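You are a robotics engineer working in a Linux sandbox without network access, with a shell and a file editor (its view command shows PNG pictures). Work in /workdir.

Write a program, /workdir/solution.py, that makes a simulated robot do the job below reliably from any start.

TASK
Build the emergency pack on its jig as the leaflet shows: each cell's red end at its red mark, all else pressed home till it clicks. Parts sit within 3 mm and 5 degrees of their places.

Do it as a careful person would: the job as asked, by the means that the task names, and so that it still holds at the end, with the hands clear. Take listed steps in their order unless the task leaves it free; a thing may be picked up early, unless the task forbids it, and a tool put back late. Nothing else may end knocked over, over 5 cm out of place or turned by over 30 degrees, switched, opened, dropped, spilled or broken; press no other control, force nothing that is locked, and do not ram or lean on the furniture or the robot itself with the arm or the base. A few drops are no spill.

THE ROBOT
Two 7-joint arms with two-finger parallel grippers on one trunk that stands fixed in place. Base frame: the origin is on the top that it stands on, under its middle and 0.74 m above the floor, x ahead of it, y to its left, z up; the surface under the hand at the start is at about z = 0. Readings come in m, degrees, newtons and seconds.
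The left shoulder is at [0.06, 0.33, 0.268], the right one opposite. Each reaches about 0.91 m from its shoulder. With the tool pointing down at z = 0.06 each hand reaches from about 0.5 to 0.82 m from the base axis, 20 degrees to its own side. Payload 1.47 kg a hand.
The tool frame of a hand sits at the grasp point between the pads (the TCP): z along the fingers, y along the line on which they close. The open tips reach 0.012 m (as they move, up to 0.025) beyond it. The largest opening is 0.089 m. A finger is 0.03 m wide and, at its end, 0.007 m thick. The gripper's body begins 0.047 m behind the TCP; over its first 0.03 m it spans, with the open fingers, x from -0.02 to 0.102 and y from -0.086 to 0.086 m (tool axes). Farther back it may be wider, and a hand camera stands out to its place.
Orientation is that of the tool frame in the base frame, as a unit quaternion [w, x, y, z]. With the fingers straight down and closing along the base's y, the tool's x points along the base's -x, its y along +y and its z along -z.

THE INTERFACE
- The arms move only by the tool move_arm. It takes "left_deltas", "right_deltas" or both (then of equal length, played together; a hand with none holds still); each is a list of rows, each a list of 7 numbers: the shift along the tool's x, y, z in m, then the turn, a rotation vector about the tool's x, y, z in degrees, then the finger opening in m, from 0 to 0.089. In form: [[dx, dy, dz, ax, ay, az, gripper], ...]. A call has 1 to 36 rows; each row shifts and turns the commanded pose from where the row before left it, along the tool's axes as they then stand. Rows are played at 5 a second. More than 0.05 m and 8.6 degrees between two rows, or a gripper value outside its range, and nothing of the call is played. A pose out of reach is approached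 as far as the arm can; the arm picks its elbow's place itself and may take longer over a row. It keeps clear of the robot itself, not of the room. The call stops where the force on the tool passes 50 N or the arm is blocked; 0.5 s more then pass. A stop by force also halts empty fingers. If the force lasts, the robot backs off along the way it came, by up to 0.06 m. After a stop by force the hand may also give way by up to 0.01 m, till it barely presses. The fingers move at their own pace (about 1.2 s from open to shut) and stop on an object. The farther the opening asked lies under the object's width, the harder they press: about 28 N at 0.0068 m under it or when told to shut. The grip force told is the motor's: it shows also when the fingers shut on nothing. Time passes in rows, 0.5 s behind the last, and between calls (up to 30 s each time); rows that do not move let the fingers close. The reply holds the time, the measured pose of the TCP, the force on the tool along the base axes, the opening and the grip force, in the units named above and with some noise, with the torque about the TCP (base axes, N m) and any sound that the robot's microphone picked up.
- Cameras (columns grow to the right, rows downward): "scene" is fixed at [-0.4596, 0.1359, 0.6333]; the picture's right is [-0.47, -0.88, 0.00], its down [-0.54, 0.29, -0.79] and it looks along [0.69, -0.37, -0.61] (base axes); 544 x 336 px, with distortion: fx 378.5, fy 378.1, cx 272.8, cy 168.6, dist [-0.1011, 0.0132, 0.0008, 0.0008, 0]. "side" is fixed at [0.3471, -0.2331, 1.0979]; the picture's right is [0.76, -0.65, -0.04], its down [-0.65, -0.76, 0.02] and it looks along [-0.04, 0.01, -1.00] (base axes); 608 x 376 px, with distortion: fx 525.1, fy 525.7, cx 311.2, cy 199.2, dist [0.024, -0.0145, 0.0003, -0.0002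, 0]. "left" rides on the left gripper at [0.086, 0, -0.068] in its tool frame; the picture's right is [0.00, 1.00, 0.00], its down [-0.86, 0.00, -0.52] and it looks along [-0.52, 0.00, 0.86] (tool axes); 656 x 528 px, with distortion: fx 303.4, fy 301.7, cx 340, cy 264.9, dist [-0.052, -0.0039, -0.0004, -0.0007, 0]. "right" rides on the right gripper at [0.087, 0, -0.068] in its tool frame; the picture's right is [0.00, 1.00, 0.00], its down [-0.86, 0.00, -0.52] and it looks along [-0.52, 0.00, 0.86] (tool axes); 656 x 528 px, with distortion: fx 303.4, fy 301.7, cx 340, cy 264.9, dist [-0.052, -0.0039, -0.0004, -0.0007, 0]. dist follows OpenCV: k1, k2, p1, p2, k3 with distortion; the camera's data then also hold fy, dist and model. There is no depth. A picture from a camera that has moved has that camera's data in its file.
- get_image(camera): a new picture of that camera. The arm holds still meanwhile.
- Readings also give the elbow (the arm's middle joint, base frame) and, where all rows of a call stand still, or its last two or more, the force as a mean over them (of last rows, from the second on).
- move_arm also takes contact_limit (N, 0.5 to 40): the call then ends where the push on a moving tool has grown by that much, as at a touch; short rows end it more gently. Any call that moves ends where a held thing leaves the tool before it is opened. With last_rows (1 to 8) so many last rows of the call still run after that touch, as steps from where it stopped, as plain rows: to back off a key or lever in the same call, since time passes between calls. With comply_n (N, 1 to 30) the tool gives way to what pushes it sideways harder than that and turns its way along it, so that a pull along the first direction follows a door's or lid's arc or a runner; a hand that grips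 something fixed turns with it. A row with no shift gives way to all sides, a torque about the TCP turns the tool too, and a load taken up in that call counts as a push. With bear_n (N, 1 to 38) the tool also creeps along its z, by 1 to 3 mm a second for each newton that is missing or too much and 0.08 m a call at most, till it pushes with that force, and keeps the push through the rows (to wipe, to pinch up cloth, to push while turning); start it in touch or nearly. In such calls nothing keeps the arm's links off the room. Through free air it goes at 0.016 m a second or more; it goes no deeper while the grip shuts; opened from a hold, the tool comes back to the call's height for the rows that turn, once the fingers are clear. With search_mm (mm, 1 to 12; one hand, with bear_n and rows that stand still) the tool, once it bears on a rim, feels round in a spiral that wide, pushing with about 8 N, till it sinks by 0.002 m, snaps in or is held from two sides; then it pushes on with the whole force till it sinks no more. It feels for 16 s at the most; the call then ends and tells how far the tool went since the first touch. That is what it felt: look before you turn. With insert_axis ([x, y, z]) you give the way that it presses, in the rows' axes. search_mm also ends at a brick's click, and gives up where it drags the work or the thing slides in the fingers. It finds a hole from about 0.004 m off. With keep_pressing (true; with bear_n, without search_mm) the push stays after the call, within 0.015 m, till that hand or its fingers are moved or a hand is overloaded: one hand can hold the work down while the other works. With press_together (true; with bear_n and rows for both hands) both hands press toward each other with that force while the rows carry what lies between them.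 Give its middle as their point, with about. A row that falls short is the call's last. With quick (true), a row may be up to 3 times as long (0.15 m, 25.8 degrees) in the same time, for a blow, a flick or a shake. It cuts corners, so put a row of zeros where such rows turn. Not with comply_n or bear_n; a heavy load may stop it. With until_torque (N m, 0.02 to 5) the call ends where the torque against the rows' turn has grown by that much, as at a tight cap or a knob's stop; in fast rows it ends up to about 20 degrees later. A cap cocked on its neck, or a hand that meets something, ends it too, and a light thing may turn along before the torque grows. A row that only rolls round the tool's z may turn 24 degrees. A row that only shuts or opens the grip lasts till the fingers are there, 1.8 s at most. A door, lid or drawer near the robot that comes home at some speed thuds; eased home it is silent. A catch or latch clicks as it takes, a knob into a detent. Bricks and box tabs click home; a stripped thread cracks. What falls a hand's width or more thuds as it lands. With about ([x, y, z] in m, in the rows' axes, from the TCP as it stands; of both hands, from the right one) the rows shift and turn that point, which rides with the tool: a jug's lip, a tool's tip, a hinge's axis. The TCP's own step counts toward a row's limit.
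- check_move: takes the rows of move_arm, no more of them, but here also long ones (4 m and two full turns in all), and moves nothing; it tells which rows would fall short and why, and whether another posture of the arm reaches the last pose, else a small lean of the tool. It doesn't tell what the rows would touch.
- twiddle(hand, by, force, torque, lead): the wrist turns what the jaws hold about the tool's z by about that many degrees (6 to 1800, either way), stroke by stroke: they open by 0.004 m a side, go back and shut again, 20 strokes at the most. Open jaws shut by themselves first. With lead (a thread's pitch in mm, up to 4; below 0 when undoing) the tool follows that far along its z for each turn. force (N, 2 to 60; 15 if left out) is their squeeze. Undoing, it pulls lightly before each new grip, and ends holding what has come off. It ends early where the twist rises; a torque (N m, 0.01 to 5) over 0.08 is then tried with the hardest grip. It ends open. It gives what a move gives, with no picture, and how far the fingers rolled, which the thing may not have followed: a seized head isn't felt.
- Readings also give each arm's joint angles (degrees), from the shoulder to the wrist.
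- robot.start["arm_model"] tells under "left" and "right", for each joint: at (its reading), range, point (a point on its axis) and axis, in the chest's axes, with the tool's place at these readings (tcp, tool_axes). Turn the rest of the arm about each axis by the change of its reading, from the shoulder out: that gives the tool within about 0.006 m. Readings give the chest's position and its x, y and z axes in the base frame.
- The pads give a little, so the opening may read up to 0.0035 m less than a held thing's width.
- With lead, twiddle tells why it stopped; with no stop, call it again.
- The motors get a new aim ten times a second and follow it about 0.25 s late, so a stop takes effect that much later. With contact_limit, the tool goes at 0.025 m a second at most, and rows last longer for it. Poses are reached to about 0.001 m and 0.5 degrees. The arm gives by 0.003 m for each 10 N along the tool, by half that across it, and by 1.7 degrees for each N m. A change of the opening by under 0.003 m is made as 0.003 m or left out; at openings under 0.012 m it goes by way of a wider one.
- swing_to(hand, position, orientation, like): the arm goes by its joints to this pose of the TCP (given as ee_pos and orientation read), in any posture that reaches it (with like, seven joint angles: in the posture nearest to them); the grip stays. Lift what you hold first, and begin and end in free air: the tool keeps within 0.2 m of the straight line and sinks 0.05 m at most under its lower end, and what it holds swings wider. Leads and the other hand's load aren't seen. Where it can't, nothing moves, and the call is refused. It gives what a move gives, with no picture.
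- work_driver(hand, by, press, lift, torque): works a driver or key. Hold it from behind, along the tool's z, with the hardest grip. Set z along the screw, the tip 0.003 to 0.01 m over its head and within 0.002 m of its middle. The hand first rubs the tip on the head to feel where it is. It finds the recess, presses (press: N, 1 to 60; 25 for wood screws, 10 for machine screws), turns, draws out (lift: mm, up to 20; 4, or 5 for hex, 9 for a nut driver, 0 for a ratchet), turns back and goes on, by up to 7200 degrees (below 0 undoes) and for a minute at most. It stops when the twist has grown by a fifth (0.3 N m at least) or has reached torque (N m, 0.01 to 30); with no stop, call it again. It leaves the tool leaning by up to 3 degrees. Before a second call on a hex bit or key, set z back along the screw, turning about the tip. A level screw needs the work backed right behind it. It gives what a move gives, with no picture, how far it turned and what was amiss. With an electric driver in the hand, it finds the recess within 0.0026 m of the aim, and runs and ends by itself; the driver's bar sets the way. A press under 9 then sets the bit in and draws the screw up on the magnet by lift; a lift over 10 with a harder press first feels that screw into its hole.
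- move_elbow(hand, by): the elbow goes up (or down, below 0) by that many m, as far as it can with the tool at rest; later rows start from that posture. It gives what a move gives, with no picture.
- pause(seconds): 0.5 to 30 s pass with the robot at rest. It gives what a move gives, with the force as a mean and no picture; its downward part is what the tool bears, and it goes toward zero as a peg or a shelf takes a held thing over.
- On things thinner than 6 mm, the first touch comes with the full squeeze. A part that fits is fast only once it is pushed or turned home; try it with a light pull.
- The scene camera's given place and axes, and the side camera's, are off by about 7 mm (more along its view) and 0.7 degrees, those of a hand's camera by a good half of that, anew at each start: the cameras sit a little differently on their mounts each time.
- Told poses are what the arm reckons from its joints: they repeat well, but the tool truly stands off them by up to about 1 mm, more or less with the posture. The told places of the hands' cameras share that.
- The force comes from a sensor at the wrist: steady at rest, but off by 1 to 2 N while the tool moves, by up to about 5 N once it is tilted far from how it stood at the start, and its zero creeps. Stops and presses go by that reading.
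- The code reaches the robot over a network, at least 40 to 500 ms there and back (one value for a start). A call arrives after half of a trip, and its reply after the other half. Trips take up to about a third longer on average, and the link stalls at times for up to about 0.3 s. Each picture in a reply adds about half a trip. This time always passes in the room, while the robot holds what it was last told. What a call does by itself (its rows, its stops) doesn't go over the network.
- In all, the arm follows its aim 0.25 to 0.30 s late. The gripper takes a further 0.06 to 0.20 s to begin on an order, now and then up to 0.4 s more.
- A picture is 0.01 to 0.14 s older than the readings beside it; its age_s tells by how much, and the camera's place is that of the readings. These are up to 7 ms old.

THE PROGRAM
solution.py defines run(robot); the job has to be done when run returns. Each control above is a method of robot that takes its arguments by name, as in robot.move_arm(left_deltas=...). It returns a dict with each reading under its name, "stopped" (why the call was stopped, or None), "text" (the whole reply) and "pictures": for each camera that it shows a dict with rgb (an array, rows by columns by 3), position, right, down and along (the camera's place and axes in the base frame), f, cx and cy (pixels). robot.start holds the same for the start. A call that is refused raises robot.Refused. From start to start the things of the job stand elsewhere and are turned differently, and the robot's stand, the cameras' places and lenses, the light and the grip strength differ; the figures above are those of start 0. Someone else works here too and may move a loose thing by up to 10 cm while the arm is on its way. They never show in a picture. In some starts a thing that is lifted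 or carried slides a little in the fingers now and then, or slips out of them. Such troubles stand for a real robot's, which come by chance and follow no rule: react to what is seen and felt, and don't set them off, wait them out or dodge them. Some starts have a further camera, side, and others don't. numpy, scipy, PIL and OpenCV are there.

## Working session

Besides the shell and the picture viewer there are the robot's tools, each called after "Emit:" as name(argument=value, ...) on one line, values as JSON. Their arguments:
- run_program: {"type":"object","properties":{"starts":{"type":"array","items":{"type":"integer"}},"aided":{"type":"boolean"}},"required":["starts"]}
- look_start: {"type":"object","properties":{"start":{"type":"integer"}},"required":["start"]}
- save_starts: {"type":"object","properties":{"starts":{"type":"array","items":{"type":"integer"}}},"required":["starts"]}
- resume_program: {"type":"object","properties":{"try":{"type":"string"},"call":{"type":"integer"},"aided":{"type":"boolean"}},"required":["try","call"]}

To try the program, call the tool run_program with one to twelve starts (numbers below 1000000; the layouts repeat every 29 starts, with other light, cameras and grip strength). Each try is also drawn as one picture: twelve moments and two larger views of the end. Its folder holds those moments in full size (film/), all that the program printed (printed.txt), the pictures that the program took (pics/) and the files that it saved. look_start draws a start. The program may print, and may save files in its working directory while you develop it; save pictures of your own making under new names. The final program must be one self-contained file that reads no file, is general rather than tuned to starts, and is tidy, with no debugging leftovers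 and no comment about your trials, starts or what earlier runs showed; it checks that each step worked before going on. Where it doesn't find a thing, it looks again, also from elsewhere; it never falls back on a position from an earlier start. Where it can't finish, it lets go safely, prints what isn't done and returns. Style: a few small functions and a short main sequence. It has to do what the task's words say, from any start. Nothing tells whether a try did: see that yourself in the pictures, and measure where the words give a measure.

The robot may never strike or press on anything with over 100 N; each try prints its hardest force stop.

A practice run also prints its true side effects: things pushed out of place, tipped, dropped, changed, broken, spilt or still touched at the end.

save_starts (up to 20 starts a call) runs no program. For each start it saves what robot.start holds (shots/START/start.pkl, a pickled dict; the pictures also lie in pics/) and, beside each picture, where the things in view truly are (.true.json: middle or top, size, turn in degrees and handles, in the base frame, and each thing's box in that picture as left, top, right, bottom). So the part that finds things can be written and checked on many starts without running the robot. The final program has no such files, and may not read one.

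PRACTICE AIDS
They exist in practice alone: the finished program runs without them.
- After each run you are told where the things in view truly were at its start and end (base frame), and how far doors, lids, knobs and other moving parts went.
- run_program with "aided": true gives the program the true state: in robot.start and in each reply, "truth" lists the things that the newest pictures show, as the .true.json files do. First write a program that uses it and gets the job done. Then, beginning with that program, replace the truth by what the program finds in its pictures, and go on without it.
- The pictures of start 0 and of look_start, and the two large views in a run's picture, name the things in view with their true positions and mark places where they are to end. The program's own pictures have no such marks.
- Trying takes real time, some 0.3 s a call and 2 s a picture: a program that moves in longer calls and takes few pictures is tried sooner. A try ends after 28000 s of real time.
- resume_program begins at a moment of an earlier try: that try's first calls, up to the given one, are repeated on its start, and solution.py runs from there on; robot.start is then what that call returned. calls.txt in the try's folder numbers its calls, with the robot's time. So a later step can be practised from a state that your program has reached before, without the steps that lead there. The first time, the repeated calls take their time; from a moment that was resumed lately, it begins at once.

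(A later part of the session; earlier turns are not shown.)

```bash
cd /workdir && cat src/e_bench.py
```

```text
# ---------------------------------------------------------------- the bench

BENCH = np.array([.64, .43])  # half sizes; the jig is in the middle, partitions stand beyond its +x and +y
SQUARE = .01


def viewpoints(target, distance, pitches):
    """Tool poses all round a target that have it in the free middle of the hand camera's picture."""
    aim = np.array([.0865, 0, -.068]) + distance * np.array([-.36, 0, .93])
    return np.array([shift(*target) @ down(yaw, pitch) @ shift(*-aim) for yaw in range(0, 360, 20) for pitch in pitches])


class Bench:
    """What is known of the bench: the jig, the leaflet, the parts, and which squares have been seen, and seen bare."""

    def __init__(self, robot):
        self.robot, self.clicked = robot, False
        self.arms = [Arm(robot, name, self) for name in ('left', 'right')]
        self.stand = stand_blocks([arm.chain.foot for arm in self.arms])
        self.jig = self.leaflet = None
        self.loose, self.seated, self.doubts, self.failures = [], [], [], 0
        self.grid = np.stack(np.meshgrid(*[np.arange(SQUARE / 2 - half, half, SQUARE) for half in BENCH], [0]), -1)[:, :, 0]
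        self.seen, self.bare = np.zeros((2, *self.grid.shape[:2]), bool)

    @property
    def things(self):
        return [self.jig, *self.seated, *self.loose]

    @property
    def wanted(self):
        return [kind for kind in KINDS if any(kind is step.kind for step in STEPS[len(self.seated):])]

    def parent(self, step):
        return next(thing for thing in (self.jig, *self.seated) if thing.kind is step.parent)

    def seat(self, step):
        return self.parent(step).pose @ step.seat

    @property
    def squares(self):
        return moved(self.jig.pose, self.grid)

    def under(self, blocks, margin):
        """Which squares lie within a margin of these obstacles."""
        return clearance(balls_at(self.squares), blocks).reshape(self.bare.shape) < margin

    def footprint(self, thing):
        """The squares that become bare when a thing is taken away; a cell leaves its rack behind."""
        return self.under([] if thing.kind is CELL else [thing.block()], .015)

    @property
    def tall(self):
        """What stands up from the bench: the robot's stand and the leaflet with its prop."""
        if self.leaflet is None:
            return self.stand
        sheet, foot = self.leaflet.pose, self.leaflet.pose @ inverse(LEAN)
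        return self.stand + [block(sheet @ shift(0, .153, -.038), (.215, .153, .035)),
                             block(sheet @ shift(0, .19, -.035), (.21, .115, .035), .012),
                             block(foot @ shift(0, .155, .09), (.21, .04, .09), .012)]

    @property
    def fixed(self):
        return self.tall + [block(self.jig.pose @ shift(x=BENCH[0] + 1), (1, 5, 5), .01),
                            block(self.jig.pose @ shift(y=BENCH[1] + 1), (5, 1, 5), .01)]

    def dress(self, picture, taker=None):
        """Tells a picture what is in view, and hides the robot, the leaflet and the room in it."""
        if taker:
            tool = inverse(taker.mount @ taker.correction)
            picture.riders = {Thing(hand_kind(round(taker.width / MM)), taker.pose): tool}
            if taker.load:
                picture.riders[taker.load] = tool @ taker.held
        picture.scene = [self.leaflet, self.jig, *self.seated] if self.leaflet else []
        blocks = [*self.tall]
        for arm in self.arms:
            links = arm.balls(arm.q, arm.opening)[1][0]
            blocks += [block(shift(*b[:3]), (0, 0, 0), b[3]) for b in links] if arm is taker else arm.blocks(arm.q)

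        def covered(rays):
            mask = blocked(picture.eye, rays, blocks) | (rays[:, 2] > -.1)
            for thing, local in picture.riders.items():
                mask |= thing.kind.shape.hit(local, rays @ picture.camera[:3, :3])[1] >= 0
            if self.leaflet:
                ground = picture.eye - rays * picture.eye[2] / np.minimum(rays[:, 2:], -.1)
                mask |= (abs(moved(inverse(self.jig.pose), ground)[:, :2]) > BENCH - .01).any(1)
            return mask

        picture.hide(covered)

    def find_jig(self):
        """Finds the jig, and the leaflet behind it, which tells the jig's ends apart."""
        shots = self.robot.start['pictures']
        for attempt in range(5):
            pictures = [Picture(data) for data in shots.values()]
            for name, picture in zip(shots, pictures):
                self.dress(picture, next((arm for arm in self.arms if arm.name == name), None))
            jigs = [jig for picture in pictures for jig in candidates(picture, JIG, []) if jig.score > .6]
            if jigs:
                self.jig = max(jigs, key=lambda jig: jig.score - .2 * jig.distance)
                if self.find_leaflet(pictures):
                    return
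            for arm in self.arms:
                arm.line(raised(arm.pose, .02) @ turn(z=-35 * np.sign(arm.q[6]) * arm.chain.sense), contact_limit=8)
            shots = {name: self.robot.get_image(camera=name)['pictures'][name] for name in shots}
        raise Trouble('the jig and the leaflet were not found')

    def find_leaflet(self, pictures):
        sheet = np.random.default_rng(0).uniform((-.26, -.05, 0), (.26, .355, 0), (400, 3))
        on_it = np.where((abs(sheet - LEAFLET.shape.middle) < LEAFLET.shape.size / 2)[:, :2].all(1), 1, -1)
        paper = np.zeros(len(COLOURS))
        paper[[CODE['grey'], CODE['bench'], CODE['wall']]] = .5, -1, -1

        def rate(poses):
            points = (poses @ LEAN)[:, None, :3, 3] + sheet @ (poses @ LEAN)[:, :3, :3].transpose(0, 2, 1)
            return sum(paper[picture.colour_at(picture.project(points))] @ on_it for picture in pictures) / len(sheet)

        behind = planar(*np.meshgrid(np.arange(-.2, .21, .03), np.arange(.05, .28, .025), (-8, 0, 8)))
        sides = [self.jig.pose, self.jig.pose @ turn(z=180)]
        (pose, score), side = max(((climb(rate, side @ behind, .02, 5), side) for side in sides), key=lambda s: s[0][1])
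        log('leaflet', score, [float(round(climb(rate, side @ behind, .02)[1], 2)) for side in sides])  #dev
        if score > .3:
            leaflet = Thing(LEAFLET, pose @ LEAN)
            leaflet.pose = settle(leaflet, pictures, (8, 5), (5, 5, 0, 0, 0, 2))[0]
            self.jig.pose, self.leaflet = side, leaflet
        return self.leaflet is not None

    def make_room(self):
        """Folds each arm into a posture, turned away from the work, in which it waits."""
        for arm in self.arms:
            q = np.radians([(yaw, shoulder, 0, elbow, 0, 180 - shoulder - elbow, 0) for yaw in range(-90, 86, 5)
                            for shoulder, elbow in ((-22, 108), (-22, 90), (-8, 75))])
            hands = arm.chain.forward(q)[0][:, :2, 3]
            work, mate = (np.linalg.norm(hands - spot, axis=1) for spot in (self.jig.pose[:2, 3], arm.other.chain.foot))
            worth = np.minimum(work, .55) + np.minimum(mate, .8) - .05 * abs(q[:, 0] - q[work.argmin(), 0]) + .1 * q[:, 3]
            arm.rest = q[np.argmax(worth + 50 * arm.room(q, self.fixed, OPEN))]
        with contextlib.suppress(Trouble):
            self.arms[1].park()
        for arm in self.arms:
            arm.park()

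    def look(self, target, distance, arms=None, pitches=(25, 0, -20), wish=lambda sights: 0):
        """Takes a hand camera to where it sees the target; wish is the cost of each direction from the target."""
        for farther, leans in (((1, 1.35), pitches), ((1, 1.5, 2.2), (40, 20, -10, -35, -50, -60))):
            poses = np.concatenate([viewpoints(target, distance * factor, leans) for factor in farther])
            for arm, posture in self.best_views(target, poses, distance, arms or self.arms, wish)[:4]:
                with contextlib.suppress(Trouble):
                    arm.grip(OPEN)
                    arm.swing(posture)
                    return arm, arm.picture()
        raise Trouble('no camera can get a view of the place')

    def best_views(self, target, poses, distance, arms, wish):
        """The arms and postures that take these tool poses with a free sight of the target, the best first."""
        sights = poses[:, :3, :3] @ self.arms[0].mount[:3, 3] + poses[:, :3, 3] - target
        lines = target + sights[:, None] * np.linspace(.1, 1, 10)[:, None]
        hidden = clearance(np.concatenate([lines, 0 * lines[..., :1]], 2), self.tall) < 0
        lengths = np.linalg.norm(sights, axis=1)
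        options = []
        for arm in arms:
            q, cost = arm.costs(poses, OPEN, self.things, margin=.01)
            cost += wish(sights / lengths[:, None]) + 3 * (lengths / distance - 1) + 9 * hidden
            cost += .12 * abs(q - arm.q).max(1)
            options += [(c, arm, posture) for c, posture in zip(cost, q) if c < 9]
        return [option[1:] for option in sorted(options, key=lambda option: option[0])]

    def calibrate(self):
        """Finds how the hand cameras sit on their mounts, and the jig's exact place, from views all round the jig."""
        views = []
        for index, arm in enumerate(self.arms):
            for along, way, pitch in ((-.09, 90, -10), (.09, 90, 20), (.03, 180, 0), (0, 270, 20), (-.03, 0, 10)):
                side = self.jig.pose[:3, :3] @ turn(z=way)[:3, 0]
                with contextlib.suppress(Trouble):
                    views.append((index, self.look(moved(self.jig.pose, (along, 0, 0)), .23, [arm], (pitch, 0, 35),
                                                   lambda sights: 2 - 4 * sights @ side)[1]))
        pictures = [picture for _, picture in views]
        if len(pictures) < 3:
            raise Trouble('the hand cameras could not get round the jig')
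        self.jig.pose = settle(self.jig, pictures, (40, 30, 20), (20, 20, 0, 0, 0, 4))[0]

        def sights(x):
            return [inverse(picture.told @ nudge(x[6 + 6 * index:])) @ self.jig.pose @ nudge(x) for index, picture in views]

        x, support = adjust([(picture, self.jig) for picture in pictures], sights,
                            (5, 5, 0, 0, 0, 2, *2 * (4, 4, 4, .5, .5, .5)), (16, 10, 5, 3, 2))
        log('calibrated', x, support)  #dev
        if support < .4:
            raise Trouble('the cameras could not be checked against the jig')
        self.jig.pose = self.jig.pose @ nudge(x)
        for index, picture in views:
            self.arms[index].correction = nudge(x[6 + 6 * index:])
            picture.camera = picture.told @ self.arms[index].correction
        pose, support = settle(self.leaflet, pictures, (30, 20, 10, 4), (15, 15, 0, 0, 0, 4))
        log('leaflet', inverse(self.leaflet.pose @ inverse(LEAN)) @ pose[:, 3] * 1e3, support)  #dev
        if support > .25:
            self.leaflet.pose = pose
        for picture in pictures:
            self.update(picture)

    def update(self, picture):
        """Takes in the loose parts that a picture shows, and forgets those that it shows to be gone."""
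        squares = self.squares
        colours = picture.colour_at(picture.project(squares))
        near = np.linalg.norm(squares - picture.eye, axis=2) < .5
        self.seen |= near & (colours != CODE['hidden'])
        self.bare |= near & (colours == CODE['bench'])
        for thing in list(self.loose):
            colours = picture.colour_at(picture.project(moved(thing.pose, thing.kind.shape.skin[0])))
            if np.mean(colours == CODE['bench']) > .7 and np.linalg.norm(thing.middle - picture.eye) < .4:
                self.loose.remove(thing)
        for thing in detect(picture, self.wanted, [self.jig, *self.seated]):
            rivals = [other for other in self.loose if overlap(thing, other)]
            if thing.merit > .2 and all(thing.merit > other.merit for other in rivals):
                self.loose = [other for other in self.loose if other not in rivals] + [thing]
        log_things(self)  #dev

    def explore(self, near):
        """Looks at a stretch of the bench near a point that has not been seen yet, if there is one."""
        squares = self.squares
        feet = np.min([np.linalg.norm(squares[..., :2] - arm.chain.foot, axis=2) for arm in self.arms], 0)
        unseen = ~self.seen & (feet < .9) & ~self.under(self.tall, .015) & (abs(self.grid[..., :2]) < BENCH - .02).all(2)
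        unseen &= ~self.under([block(self.leaflet.pose @ inverse(LEAN) @ shift(y=.5), (.23, .45, 1))], 0)
        worth = cv2.blur(unseen.astype(float), (21, 21)) * unseen
        if worth.max() < .02:
            return False
        target = squares[np.unravel_index(np.argmax(worth * np.exp(-np.linalg.norm(squares - near, axis=2) / .15)), feet.shape)]
        self.seen |= np.linalg.norm(squares - target, axis=2) < .04
        with contextlib.suppress(Trouble):
            self.update(self.look(target, .3, pitches=(10, -5, -20))[1])
        return True

    def openness(self, spots, points, thing):
        """How far the points, taken to each of the spots, stay from anything but bare bench and this thing."""
        free = self.bare | self.footprint(thing)
        free &= ~self.under([other.block() for other in self.things if other is not thing] + self.tall, .006)
        distance = (cv2.distanceTransform(np.pad(free, 1).astype(np.uint8), cv2.DIST_L2, 5) - .5) * SQUARE
        local = inverse(self.jig.pose) @ spots
        places = points @ local[:, :2, :3].transpose(0, 2, 1) + local[:, None, :2, 3]
        return sample(distance, (places + BENCH) / SQUARE + .5).min(1)

    def suspects(self, kind):
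        """The loose things that may be of a kind, the likeliest first; small ones are easily mistaken from afar."""
        return sorted((thing for thing in self.loose if thing.kind is kind or kind.small and thing.kind.small
                       and not thing.sure and FAMILY[thing.kind.mark] == FAMILY[kind.mark]),
                      key=lambda thing: -thing.score - (thing.kind is kind) - thing.sure - 3 * thing.stray)

    def survey(self):
        """Looks over the bench until there is something for each step."""
        for _ in range(10):
            alikes = [(kind.small and FAMILY[kind.mark]) or kind.name for kind, _, _ in STEPS]
            found = [(t.kind.small and FAMILY[t.kind.mark]) or t.kind.name for t in self.loose if t.score > .65]
            if all(found.count(key) >= alikes.count(key) for key in alikes) or not self.explore(self.jig.middle):
                return

    def close_look(self, thing):
        """A picture of a thing from near by; of a small one aslant, so that its sides show."""
        others = [other.block() for other in self.things if other is not thing]

        def wish(sights):
            screened = clearance(balls_at(thing.middle + .015 * sights), others) < .012
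            return thing.kind.small * (5 * np.maximum(0, sights[:, 2] - .7) + 2 * screened)

        return self.look(thing.middle, .09 + .4 * thing.kind.shape.size.max(), pitches=(25, 5, -20), wish=wish)[1]

    def examine(self, thing):
        """Looks closely at a thing until it is clear what it is and how it lies; None if it is not there."""
        expected, picture = thing, self.close_look(thing)
        self.update(picture)
        near = [other for other in self.suspects(thing.kind) if np.linalg.norm(other.middle - thing.middle) < .02]
        if not near:
            return None
        thing, pictures = near[0], [picture]
        if thing.kind.small:
            kinds = [kind for kind in self.wanted if kind.small and FAMILY[kind.mark] == FAMILY[thing.kind.mark]]
            while True:
                best, second, *_ = guesses = identify(kinds, pictures, thing.middle, expected)
                log_guesses(guesses)  #dev
                if best.score > second.score + .15 or len(pictures) == 3:
                    break
                pictures.append(self.look(best.middle, .1, wish=lambda sights: 3 - 4 * np.max(
                    [-sights @ guess.pose[:3, 2] for guess in (best, second)], 0))[1])
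            thing.kind, thing.pose = best.kind, best.pose
        thing.sure = True
        return thing

    def look_round(self, place, distance):
        """Three pictures of a place from different sides."""
        pictures, sides = [], []
        for _ in range(3):
            pictures.append(self.look(place, distance, wish=lambda sights: sum(3 * (sights @ s) ** 4 for s in sides))[1])
            sides.append((pictures[-1].eye - place) / np.linalg.norm(pictures[-1].eye - place))
        return pictures

    def rummage(self, step, place):
        """Looks for a part near a place, however it may lie; returns it if it is astray on or against other things."""
        for second in (False, True):
            pictures = self.look_round(place, .14 + .3 * step.kind.shape.size.max())
            for picture in pictures:
                picture.scene += [other for other in self.loose if other.score > .7]
            thing = locate(step.kind, pictures, self.seat(step))
            if thing is None:
                for picture in pictures:
                    self.update(picture)
                return None
            others = [other.block() for other in (self.leaflet, *self.things) if other.score > .6]
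            thing.stray = (clearance(balls_at(moved(thing.pose, step.kind.shape.frame())), others).min() < 8 * MM
                           or thing.corners[:, 2].min() > 5 * MM or not step.kind.small and thing.pose[2, 2] < .995)
            if second or not thing.stray or np.linalg.norm((thing.middle - place)[:2]) < .035:
                self.loose.append(thing)
                return thing if thing.stray else None
            place = thing.middle

    def follow_up(self, step, suspect, thorough):
        """The part that a suspect turns out to be, or None."""
        self.loose.remove(suspect)
        with contextlib.suppress(Trouble):
            thing = None if suspect.stray or thorough else self.examine(suspect)
            if thing is None and (suspect.stray or suspect.score > .8 and suspect.kind is step.kind):
                return self.rummage(step, suspect.middle)
            return thing
        return None

    def find(self, step):
        """The loose part for a step, freshly examined."""
        last, rounds = self.jig.middle, 0
        for looks in range(40):
            thing = next(iter(self.suspects(step.kind)), None)
            if thing:
                last = last if looks else thing.middle
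                thing = self.follow_up(step, thing, not looks and self.failures % 4 == 3)
            elif not rounds or not self.explore(last):
                if rounds == 2:
                    break
                thing = self.rummage(step, self.jig.middle) if rounds else None
                self.seen[:], rounds = False, rounds + 1
            if thing and thing.kind is step.kind:
                return thing
        raise Trouble(f'no {step.kind.name} was found')
```

```bash
cd /workdir && cat src/f_plan.py src/g_work.py
```

```text
# ---------------------------------------------------------------- planning how to take and put a part

LIFT = .036
AWKWARD = 3.5  # the cost above which it pays to move a part to a better place first
TIP_FROM, TIP_TO = 15, -64  # the pitch of the hand in taking a part that lies on its side, and in standing it up

Plan = collections.namedtuple('Plan', 'purpose cost arm pose grasp width goal')


def pinch(point, yaw, pitch, floor, width, back=0.):
    """The tool with its fingertips over a point, or back from it toward the camera, their lowest corner at floor."""
    tips = shift(point[0], point[1], floor + .0143 * abs(np.sin(np.radians(pitch)))) @ turn(z=yaw) @ shift(x=-back)
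    return tips @ down(0, pitch) @ shift(z=-tip_reach(width))


def span(thing, yaw):
    """How wide a thing is for fingers whose camera faces along yaw."""
    return np.ptp(moved(turn(z=-yaw), thing.corners)[:, 1])


def best_grasps(purpose, bench, thing, tools, width, extra=0., twins=(np.eye(4),)):
    """For each arm that can take a thing with one of these tool poses, given for each of its twins, the best way."""
    others = [other for other in bench.things if other is not thing]
    for arm in bench.arms:
        cost = arm.costs(tools, width + SLACK, others, LIFT)[1] + (extra(arm) if callable(extra) else extra)
        if cost.min() < np.inf:
            pose = thing.pose @ twins[cost.argmin() * len(twins) // len(tools)]
            yield Plan(purpose, cost.min(), arm, pose, inverse(pose) @ tools[cost.argmin()], width, None)


def seating_plans(bench, thing, seat):
    """Ways to take an upright thing so that the same hold brings it into its seat."""
    kind = thing.kind
    pitches, offsets = ((0, -12, 12, -28, 28), (0, -.04, .04, -.08, .08)) if kind is CASE else ((0, -12, 12), [0])
    ways = np.array(list(itertools.product((0, 180), pitches, offsets)))
    grasps = np.array([pinch(kind.hold + (along, 0, 0), kind.facing + side, pitch, kind.hold[2], kind.width)
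                       for side, pitch, along in ways])

    def at_seat(arm):
        cost = arm.costs(seat @ grasps, kind.width + SLACK, [], LIFT)[1] + abs(ways[:, 1:]) @ (1 / 8, 12)
        return np.concatenate([cost + 2 * abs(twin[2, 0]) for twin in kind.twins])

    tools = np.concatenate([thing.pose @ twin @ grasps for twin in kind.twins])
    return best_grasps('seat', bench, thing, tools, kind.width, at_seat, kind.twins)


def tipping_plans(bench, thing):
    """Ways to take a small thing by the corners of the pads, so that a quarter turn brings its top further up."""
    top, floor = thing.pose[:3, 2], 1.3 * MM if thing.kind.small else thing.middle[2]
    for way in [top] if abs(top[2]) < .7 else [side * thing.pose[:3, axis] for axis in (0, 1) for side in (-1, 1)]:
        yaw = heading(-way)
        back = .0165 - span(thing, yaw + 90) / 2
        tools = [pinch(thing.middle, yaw, TIP_FROM, floor, span(thing, yaw), back)]
        yield from best_grasps('tip', bench, thing, tools, span(thing, yaw))


def moving_plans(bench, thing):
    """Ways to take a thing just to put it elsewhere: the hand may lean far, and be askew or off its middle."""
    kind, corners = thing.kind, thing.corners
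    floor = moved(thing.pose, kind.hold)[2] + 3.5 * MM * (kind is BOARD)
    floor = max(corners[:, 2].min(), 0) + 1.5 * MM if kind.small else floor
    level = heading(thing.pose[:3, np.argmin(abs(thing.pose[2, :2]))])
    choices = (range(-40, 41, 20), range(-2, 3), (0, 3.5, 7)) if thing.stray else (range(-60, 41, 10), range(-1, 2), [0])
    ways = np.array(list(itertools.product((0, 180), *choices)))
    for skew in range(0, 180, 18):
        frame = turn(z=level + skew)
        solid = moved(inverse(frame), corners[corners[:, 2] > floor])
        middle, (length, width, _) = (solid.min(0) + solid.max(0)) / 2, np.ptp(solid, axis=0)
        if width + SLACK < OPEN:
            stride = .04 if length > .1 else .005
            tools = [pinch(moved(frame, middle + (along * stride, 0, 0)), level + skew + side, pitch, floor + higher * MM,
                           width, -np.clip(.3 * pitch, -9, 9) * MM) for side, pitch, along, higher in ways]
            askew = abs(np.sin(np.radians(2 * skew))) * (len(kind.twins) < 12)
            yield from best_grasps('move', bench, thing, tools, width, abs(ways[:, 1:]) @ (1 / 40, .6, .25) + 1.5 * askew)


def next_plans(bench, thing, seat):
    return sorted(seating_plans(bench, thing, seat) if thing.upright else tipping_plans(bench, thing),
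                  key=lambda plan: plan.cost)


def with_goal(bench, thing, seat, plan, limit):
    """The plan with a free spot to put the thing on, from which the next step costs less than limit; or None."""
    tool, tipping = thing.pose @ plan.grasp, plan.purpose == 'tip'
    pitch = TIP_TO - TIP_FROM if tipping else 0
    posed = resting(thing.kind.shape, tool @ turn(y=-pitch) @ inverse(plan.grasp))[0]
    ended = resting(thing.kind.shape, tool @ turn(y=90 * tipping) @ inverse(plan.grasp))[0]
    others = [other for other in bench.things if other is not thing]
    hand = hand_balls(plan.width + SLACK)
    hand = moved(posed @ plan.grasp, hand[moved(posed @ plan.grasp, hand[:, :3])[:, 2] - hand[:, 3] < .035, :3])
    random, squares = np.random.default_rng(bench.failures), bench.squares.reshape(-1, 3)
    squares = squares[abs(np.linalg.norm(squares[:, :2] - plan.arm.chain.foot, axis=1) - .48) < .24]
    spots = planar(*squares[random.integers(len(squares), size=4000), :2].T, random.uniform(0, 360, 4000))
    room = np.minimum(bench.openness(spots, moved(posed, thing.kind.shape.frame()), thing) - .02,
                      bench.openness(spots, hand, thing) - .012)
    places = spots[:, :3, 3]
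    dislike = sum(np.linalg.norm(places - end, axis=1) for end in (thing.middle, bench.jig.middle))
    dislike += 4 * (.15 - clearance(balls_at(places + (0, 0, .1)), bench.tall, .15)) + 8 * np.maximum(0, .15 - places[:, 0])
    keep = np.flatnonzero(room > 0)[np.argsort((dislike + (.6 + bench.failures) * random.random(len(spots)))[room > 0])[:200]]
    if not len(keep):
        return None
    cost = plan.arm.costs(spots[keep] @ posed @ plan.grasp, plan.width + SLACK, others, LIFT)[1]
    cost += 1.5 * dislike[keep] + np.maximum(0, 1 - room[keep] / .03)
    plans = []
    for rank, i in enumerate(np.argsort(cost)[:80]):
        if cost[i] < np.inf and not (plans and (rank > 12 or cost[i] > min(plan.cost for plan in plans) - .5)):
            then = [step.cost for step in next_plans(bench, Thing(thing.kind, spots[keep[i]] @ ended), seat)]
            plans += [plan._replace(cost=cost[i] + c, goal=spots[keep[i]] @ posed) for c in then[:1] if c < limit]
    return min(plans, key=lambda plan: plan.cost, default=None)


def choose_plan(bench, thing, seat):
    """How to go on with a thing: to its seat, upright, or to a better place."""
    direct = [] if thing.stray and thing.kind.small and not thing.sure else next_plans(bench, thing, seat)

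    def options():
        yield from (plan for plan in direct if plan.cost < AWKWARD)
        moves = sorted(moving_plans(bench, thing), key=lambda plan: plan.cost)
        yield from sorted(direct + [plan._replace(cost=plan.cost + 1) for plan in moves[:6]], key=lambda plan: plan.cost)

    limit = direct[0].cost - .7 if thing.upright and direct else np.inf
    for plan in options():
        plan = plan if plan.purpose == 'seat' else with_goal(bench, thing, seat, plan, limit)
        if plan:
            return plan
    bench.explore(bench.jig.middle)
    raise Trouble(f'no way was found to take the {thing.kind.name}')


# ---------------------------------------------------------------- taking and putting

def hover(arm, tool, height):
    """Swings to this height over a tool pose."""
    q, cost = arm.costs([tool], arm.opening, [], height, -1)
    if cost[0] == np.inf:
        raise Trouble(f'the {arm.name} arm cannot reach the place')
    arm.swing(q[0])


def take(bench, thing, plan):
    """Takes a thing as planned and lifts it."""
    arm, thing.pose = plan.arm, plan.pose
    arm.other.park()
    arm.grip(plan.width + SLACK)
    hover(arm, thing.pose @ plan.grasp, LIFT)
    thing.sure = False
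    for _ in range(3):
        before, picture = thing.pose, arm.picture()
        pose, support = settle(thing, [picture], (10, 5, 3, 2), (3, 3, 0, 0, 0, 8 * (len(thing.kind.twins) < 12)))
        log('over', thing.kind.name, np.multiply(gap(before, pose), (1e3, 1)), support, agreement(picture, thing.kind, pose))  #dev
        if support < (.2 if thing.stray else .4):
            raise Trouble(f'the {thing.kind.name} is no longer where it was seen')
        thing.pose = pose
        arm.line(raised(pose @ plan.grasp, LIFT - .012))
        if gap(before, pose)[0] < 2.5 * MM:
            break
    log_truth(bench, thing)  #dev
    if arm.line(thing.pose @ plan.grasp, .004, contact_limit=6)['stopped']:
        raise Trouble(f'the fingers met something on the way to the {thing.kind.name}')
    arm.grip(0)
    if not (.006 if plan.purpose == 'move' else plan.width - 4.5 * MM) < arm.width < 1.14 * plan.width:
        arm.grip(plan.width + SLACK)
        raise Trouble(f'the fingers did not close on the {thing.kind.name}')
    arm.load, arm.held, arm.holding = thing, inverse(arm.pose) @ thing.pose, (arm.width, arm.squeeze)
    bench.loose.remove(thing)
    bench.bare |= bench.footprint(thing)
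    arm.rise(LIFT)


def release(arm, slack):
    """Lets go of the held thing; returns it with the pose it was left in."""
    thing, arm.load = arm.load, None
    thing.pose = arm.pose @ arm.held
    arm.grip(arm.width + slack)
    return thing


def put(bench, arm, goal):
    """Sets the held thing down on the bench."""
    tool = goal @ inverse(arm.held)
    hover(arm, tool, LIFT)
    if not arm.line(raised(tool, 3 * MM), .004, contact_limit=6)['stopped']:
        arm.line(raised(tool, -2 * MM), .0007, contact_limit=4)
    thing = release(arm, .008)
    thing.sure = not thing.stray
    bench.loose.append(thing)
    arm.rise(LIFT)


def clear_hands(bench):
    """Brings the hands up into free air, and puts what they hold back where it was taken."""
    for arm in bench.arms:
        if arm.pose[2, 3] < .09:
            arm.rise(.1 - arm.pose[2, 3], contact_limit=15)
        if arm.load:
            put(bench, arm, arm.load.pose)


# ---------------------------------------------------------------- seating

PLAY = 2.2 * MM  # a part that is this close above its seat has entered it


def measure_hold(arm, picture):
    """How the held thing sits in the fingers; it may have slid along them or, more rarely, turned between them."""
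    tool, around = inverse(arm.mount @ arm.correction), shift(z=tip_reach(arm.width) - .006)

    def fit(slide, sigma, reaches, doubt):
        def held(x):
            return around @ nudge(x) @ shift(z=slide * MM) @ inverse(around) @ arm.held

        x, support = adjust([(picture, arm.load)], lambda x: [tool @ held(x)], sigma, reaches)
        return support - doubt - .15 * min(abs(x[0]), 1.2), held(x)

    fits = [fit(slide, (.5, .5, .6, 0, 0, .5), (6, 3, 2), .012 * abs(slide) + .08 * (slide < 0))
            for slide in np.arange(-7.5, 10.1, 2.5)]
    merit, pose = max(*fits, fit(0, (4, .5, 4, .3, 6, .5), (24, 12, 6, 3, 2), .22), key=lambda fit: fit[0])
    log('hold', (inverse(around) @ pose @ inverse(arm.held) @ around)[:3, 3] * 1e3, rotation_vector(pose @ inverse(arm.held)), merit)  #dev
    if merit < .05:
        raise Trouble(f'the {arm.load.kind.name} is not in the fingers as it should be')
    return pose


def measure_parent(bench, pictures, parent):
    """Where the pictures show the thing that the next part goes on; it has a little play on the jig."""
    things = list({bench.jig: 0, parent: 0})
    views = list(itertools.product(pictures, things))

    def pose(thing, x):
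        return bench.jig.pose @ nudge(x) @ inverse(bench.jig.pose) @ thing.pose @ nudge(x[6:] * (thing is not bench.jig))

    x, support = adjust(views, lambda x: [inverse(picture.camera) @ pose(thing, x) for picture, thing in views],
                        (.7, .7, .6, .15, .15, .3, .5, .5, .1, 0, 0, .3), (6, 3, 2))
    log('parent', x, support)  #dev
    return pose(parent, x)


def line_up(bench, arm, step):
    """Brings the held part just over its seat; returns the pose of the tool with the part home."""
    parent, pictures = bench.parent(step), []
    tool = parent.pose @ step.seat @ inverse(arm.held)
    top = max(thing.corners[:, 2].max() for thing in (bench.jig, *bench.seated))
    height = top + .012 - (parent.pose @ step.seat)[2, 3]
    hover(arm, tool, height)
    for _ in range(3):
        pictures.append(arm.picture())
        before, arm.held = tool, measure_hold(arm, pictures[-1])
        tool = measure_parent(bench, pictures, parent) @ step.seat @ inverse(arm.held)
        arm.line(raised(tool, height))
        if np.less(gap(before, tool), (2.5 * MM, 2)).all():
            break
    arm.line(raised(tool, step.kind.entry + 3 * MM), .004, contact_limit=5)
    log('aim', (inverse(tool) @ arm.pose)[:3, 3] * 1e3, rotation_vector(inverse(tool) @ arm.pose))  #dev
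    return tool


def press(arm, tool, forces):
    """Presses harder and harder until there is a click, or the tool is past where the part would be home."""
    for force in forces:
        if not arm.bench.clicked and arm.above(tool) > -2 * MM:
            arm.bear(force)
            log('press', force, (inverse(tool) @ arm.pose)[:3, 3] * 1e3, rotation_vector(inverse(tool) @ arm.pose))  #dev


def insert(arm, tool, kind):
    """Goes down with the held part, feels for its seat if it lands on a rim, and presses it in."""
    arm.line(raised(tool, -2 * MM), .001, contact_limit=3)
    touch = arm.pose
    log('touch', (inverse(tool) @ arm.pose)[:3, 3] * 1e3)  #dev
    press(arm, tool, (10, 17) if kind.clicks else (10,))
    if not arm.bench.clicked and arm.above(touch) > -1.5 * MM and arm.above(tool) > (PLAY if kind.clicks else kind.inside):
        arm.bear(2)
        arm.stay(4, bear_n=12, search_mm=4, insert_axis=(-arm.pose[2, :3]).tolist())
        log('search', (inverse(tool) @ arm.pose)[:3, 3] * 1e3, rotation_vector(inverse(tool) @ arm.pose))  #dev
        aside = (arm.pose - tool)[:2, 3]
        arm.line(shift(*aside * max(0, 1 - MM / np.linalg.norm(aside)), arm.above(tool)) @ tool)
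    press(arm, tool, (24, 30, 36) if kind.clicks else ())
    arm.bear(18)
    log('home', (inverse(tool) @ arm.pose)[:3, 3] * 1e3, rotation_vector(inverse(tool) @ arm.pose))  #dev
    arm.bear(2)


def engaged(arm, tool, kind):
    """Whether the held part has entered its seat; it may instead have slid up between the fingers."""
    if arm.bench.clicked:
        return True
    seat = tool @ arm.held
    arm.held = measure_hold(arm, arm.picture())
    log('engaged', (arm.pose @ arm.held - seat)[:3, 3] * 1e3)  #dev
    return (arm.pose @ arm.held - seat)[2, 3] < kind.inside


def press_on_top(arm, tool, kind):
    """Presses a part that is only partly home with the shut fingertips, which cannot slip along it."""
    top = raised(tool, kind.shape.high[2] - kind.hold[2] + tip_reach(0) - tip_reach(kind.width))
    arm.line(raised(top, kind.entry + 4 * MM))
    arm.grip(0)
    arm.line(raised(top, -2 * MM), .001, contact_limit=3)
    log('top touch', (inverse(top) @ arm.pose)[:3, 3] * 1e3)  #dev
    press(arm, top, (12, 20, 26, 32, 38) if kind.clicks else ())
    arm.bear(20)
    arm.bear(2)
    arm.rise(LIFT - .01)
    arm.grip(kind.width + SLACK)


def sits_well(bench, picture, thing, parent):
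    """Whether a picture shows a part down in its place."""
    views = [(picture, each) for each in {bench.jig: 0, parent: 0, thing: 0}]
    around = shift(*thing.middle)

    def pose(each, x):
        return around @ nudge(x) @ nudge(x[6:] * (each is thing)) @ inverse(around) @ each.pose

    x, _ = adjust(views, lambda x: [inverse(picture.camera) @ pose(each, x) for _, each in views],
                  (.7, .7, .6, .15, .15, .3, .4, .4, 3, 2, 2, 1), (10, 5, 3, 2))
    support = adjust([(picture, thing)], lambda _: [inverse(picture.camera) @ pose(thing, x)], (1,), (2,))[1]
    log('sits', x[:6], x[6:], support, agreement(picture, thing.kind, pose(thing, x)))  #dev
    return support > .2 and x[8] < (4 if bench.clicked else 2.5) and np.linalg.norm(x[9:]) < 5


def check_home(bench, arm, step, tool):
    """Looks at the part in its seat under the open hand, and presses on it if it is high or has not clicked."""
    thing = Thing(step.kind, bench.seat(step))
    bench.seated.append(thing)
    for attempt in range(3):
        if sits_well(bench, arm.picture(), thing, bench.parent(step)) and (bench.clicked or not step.kind.clicks):
            return
        if attempt < 2:
            press_on_top(arm, tool, step.kind)
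    bench.doubts.append(f'the {step.kind.name} may not be home')


def seat_part(bench, arm, step):
    """Puts the held part into its seat, presses it home and checks it."""
    bench.clicked = False
    for _ in range(3):
        tool = line_up(bench, arm, step)
        insert(arm, tool, step.kind)
        if engaged(arm, tool, step.kind):
            release(arm, .005)
            arm.rise(LIFT)
            return check_home(bench, arm, step, tool)
        arm.rise(.015)
    raise Trouble(f'the {step.kind.name} did not go into its seat')


def fell_in(thing, seat):
    """Whether a part lies so far in its seat that it only needs pressing."""
    corners = thing.kind.shape.corners
    offsets = [abs(moved(thing.pose @ twin, corners) - moved(seat, corners)).max(0) for twin in thing.kind.twins]
    return np.less(offsets, (3 * MM, 3 * MM, thing.kind.inside)).all(1).any()


def press_in(bench, thing, step):
    """Presses home a part that has fallen into its seat."""
    seat = bench.seat(step)
    for plan in next_plans(bench, Thing(step.kind, raised(seat, LIFT)), seat)[:1]:
        plan.arm.grip(plan.width + SLACK)
        hover(plan.arm, seat @ plan.grasp, LIFT)
        press_on_top(plan.arm, seat @ plan.grasp, step.kind)
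        bench.loose.remove(thing)
        return check_home(bench, plan.arm, step, seat @ plan.grasp)
    raise Trouble(f'no hand can press on the {step.kind.name}')


# ---------------------------------------------------------------- the job

def fit_part(bench, step):
    """Finds the part for a step and seats it, standing it up or moving it first where that is needed."""
    bench.failures, bench.clicked, seat = 0, False, bench.seat(step)
    for _ in range(16):
        try:
            clear_hands(bench)
            thing = bench.find(step)
            if fell_in(thing, seat):
                return press_in(bench, thing, step)
            plan = choose_plan(bench, thing, seat)
            log_plan(bench, thing, plan)  #dev
            take(bench, thing, plan)
            if plan.purpose == 'seat':
                return seat_part(bench, plan.arm, step)
            put(bench, plan.arm, plan.goal)
            thing.stray = False
        except Trouble as trouble:
            print(f'Trying again: {trouble}.')
            bench.failures += 1
            log_failure(bench, trouble)  #dev
    raise Trouble(f'the {step.kind.name} could not be fitted')


def prepare(bench):
    bench.find_jig()
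    bench.make_room()
    bench.calibrate()
    bench.survey()


def withdraw(bench):
    """Leaves the hands empty and clear of the work."""
    with contextlib.suppress(Trouble):
        clear_hands(bench)
    for arm in bench.arms:
        with contextlib.suppress(Trouble):
            if arm.load:
                arm.rise(-arm.pose[2, 3], step=.004, contact_limit=5)
                release(arm, .008)
                arm.rise(LIFT)
            if arm.rest is not None:
                arm.park()


def run(robot):
    bench = Bench(robot)
    try:
        prepare(bench)
        for step in STEPS[len(bench.seated):]:
            log_state(bench)  #dev
            fit_part(bench, step)
    except Trouble as trouble:
        missing = ', '.join(step.kind.name for step in STEPS[len(bench.seated):])
        bench.doubts.append(f'{trouble}, so these are not fitted: {missing}')
    withdraw(bench)
    print(f'Not done: {"; ".join(bench.doubts)}.' if bench.doubts else 'The pack is built.')
```

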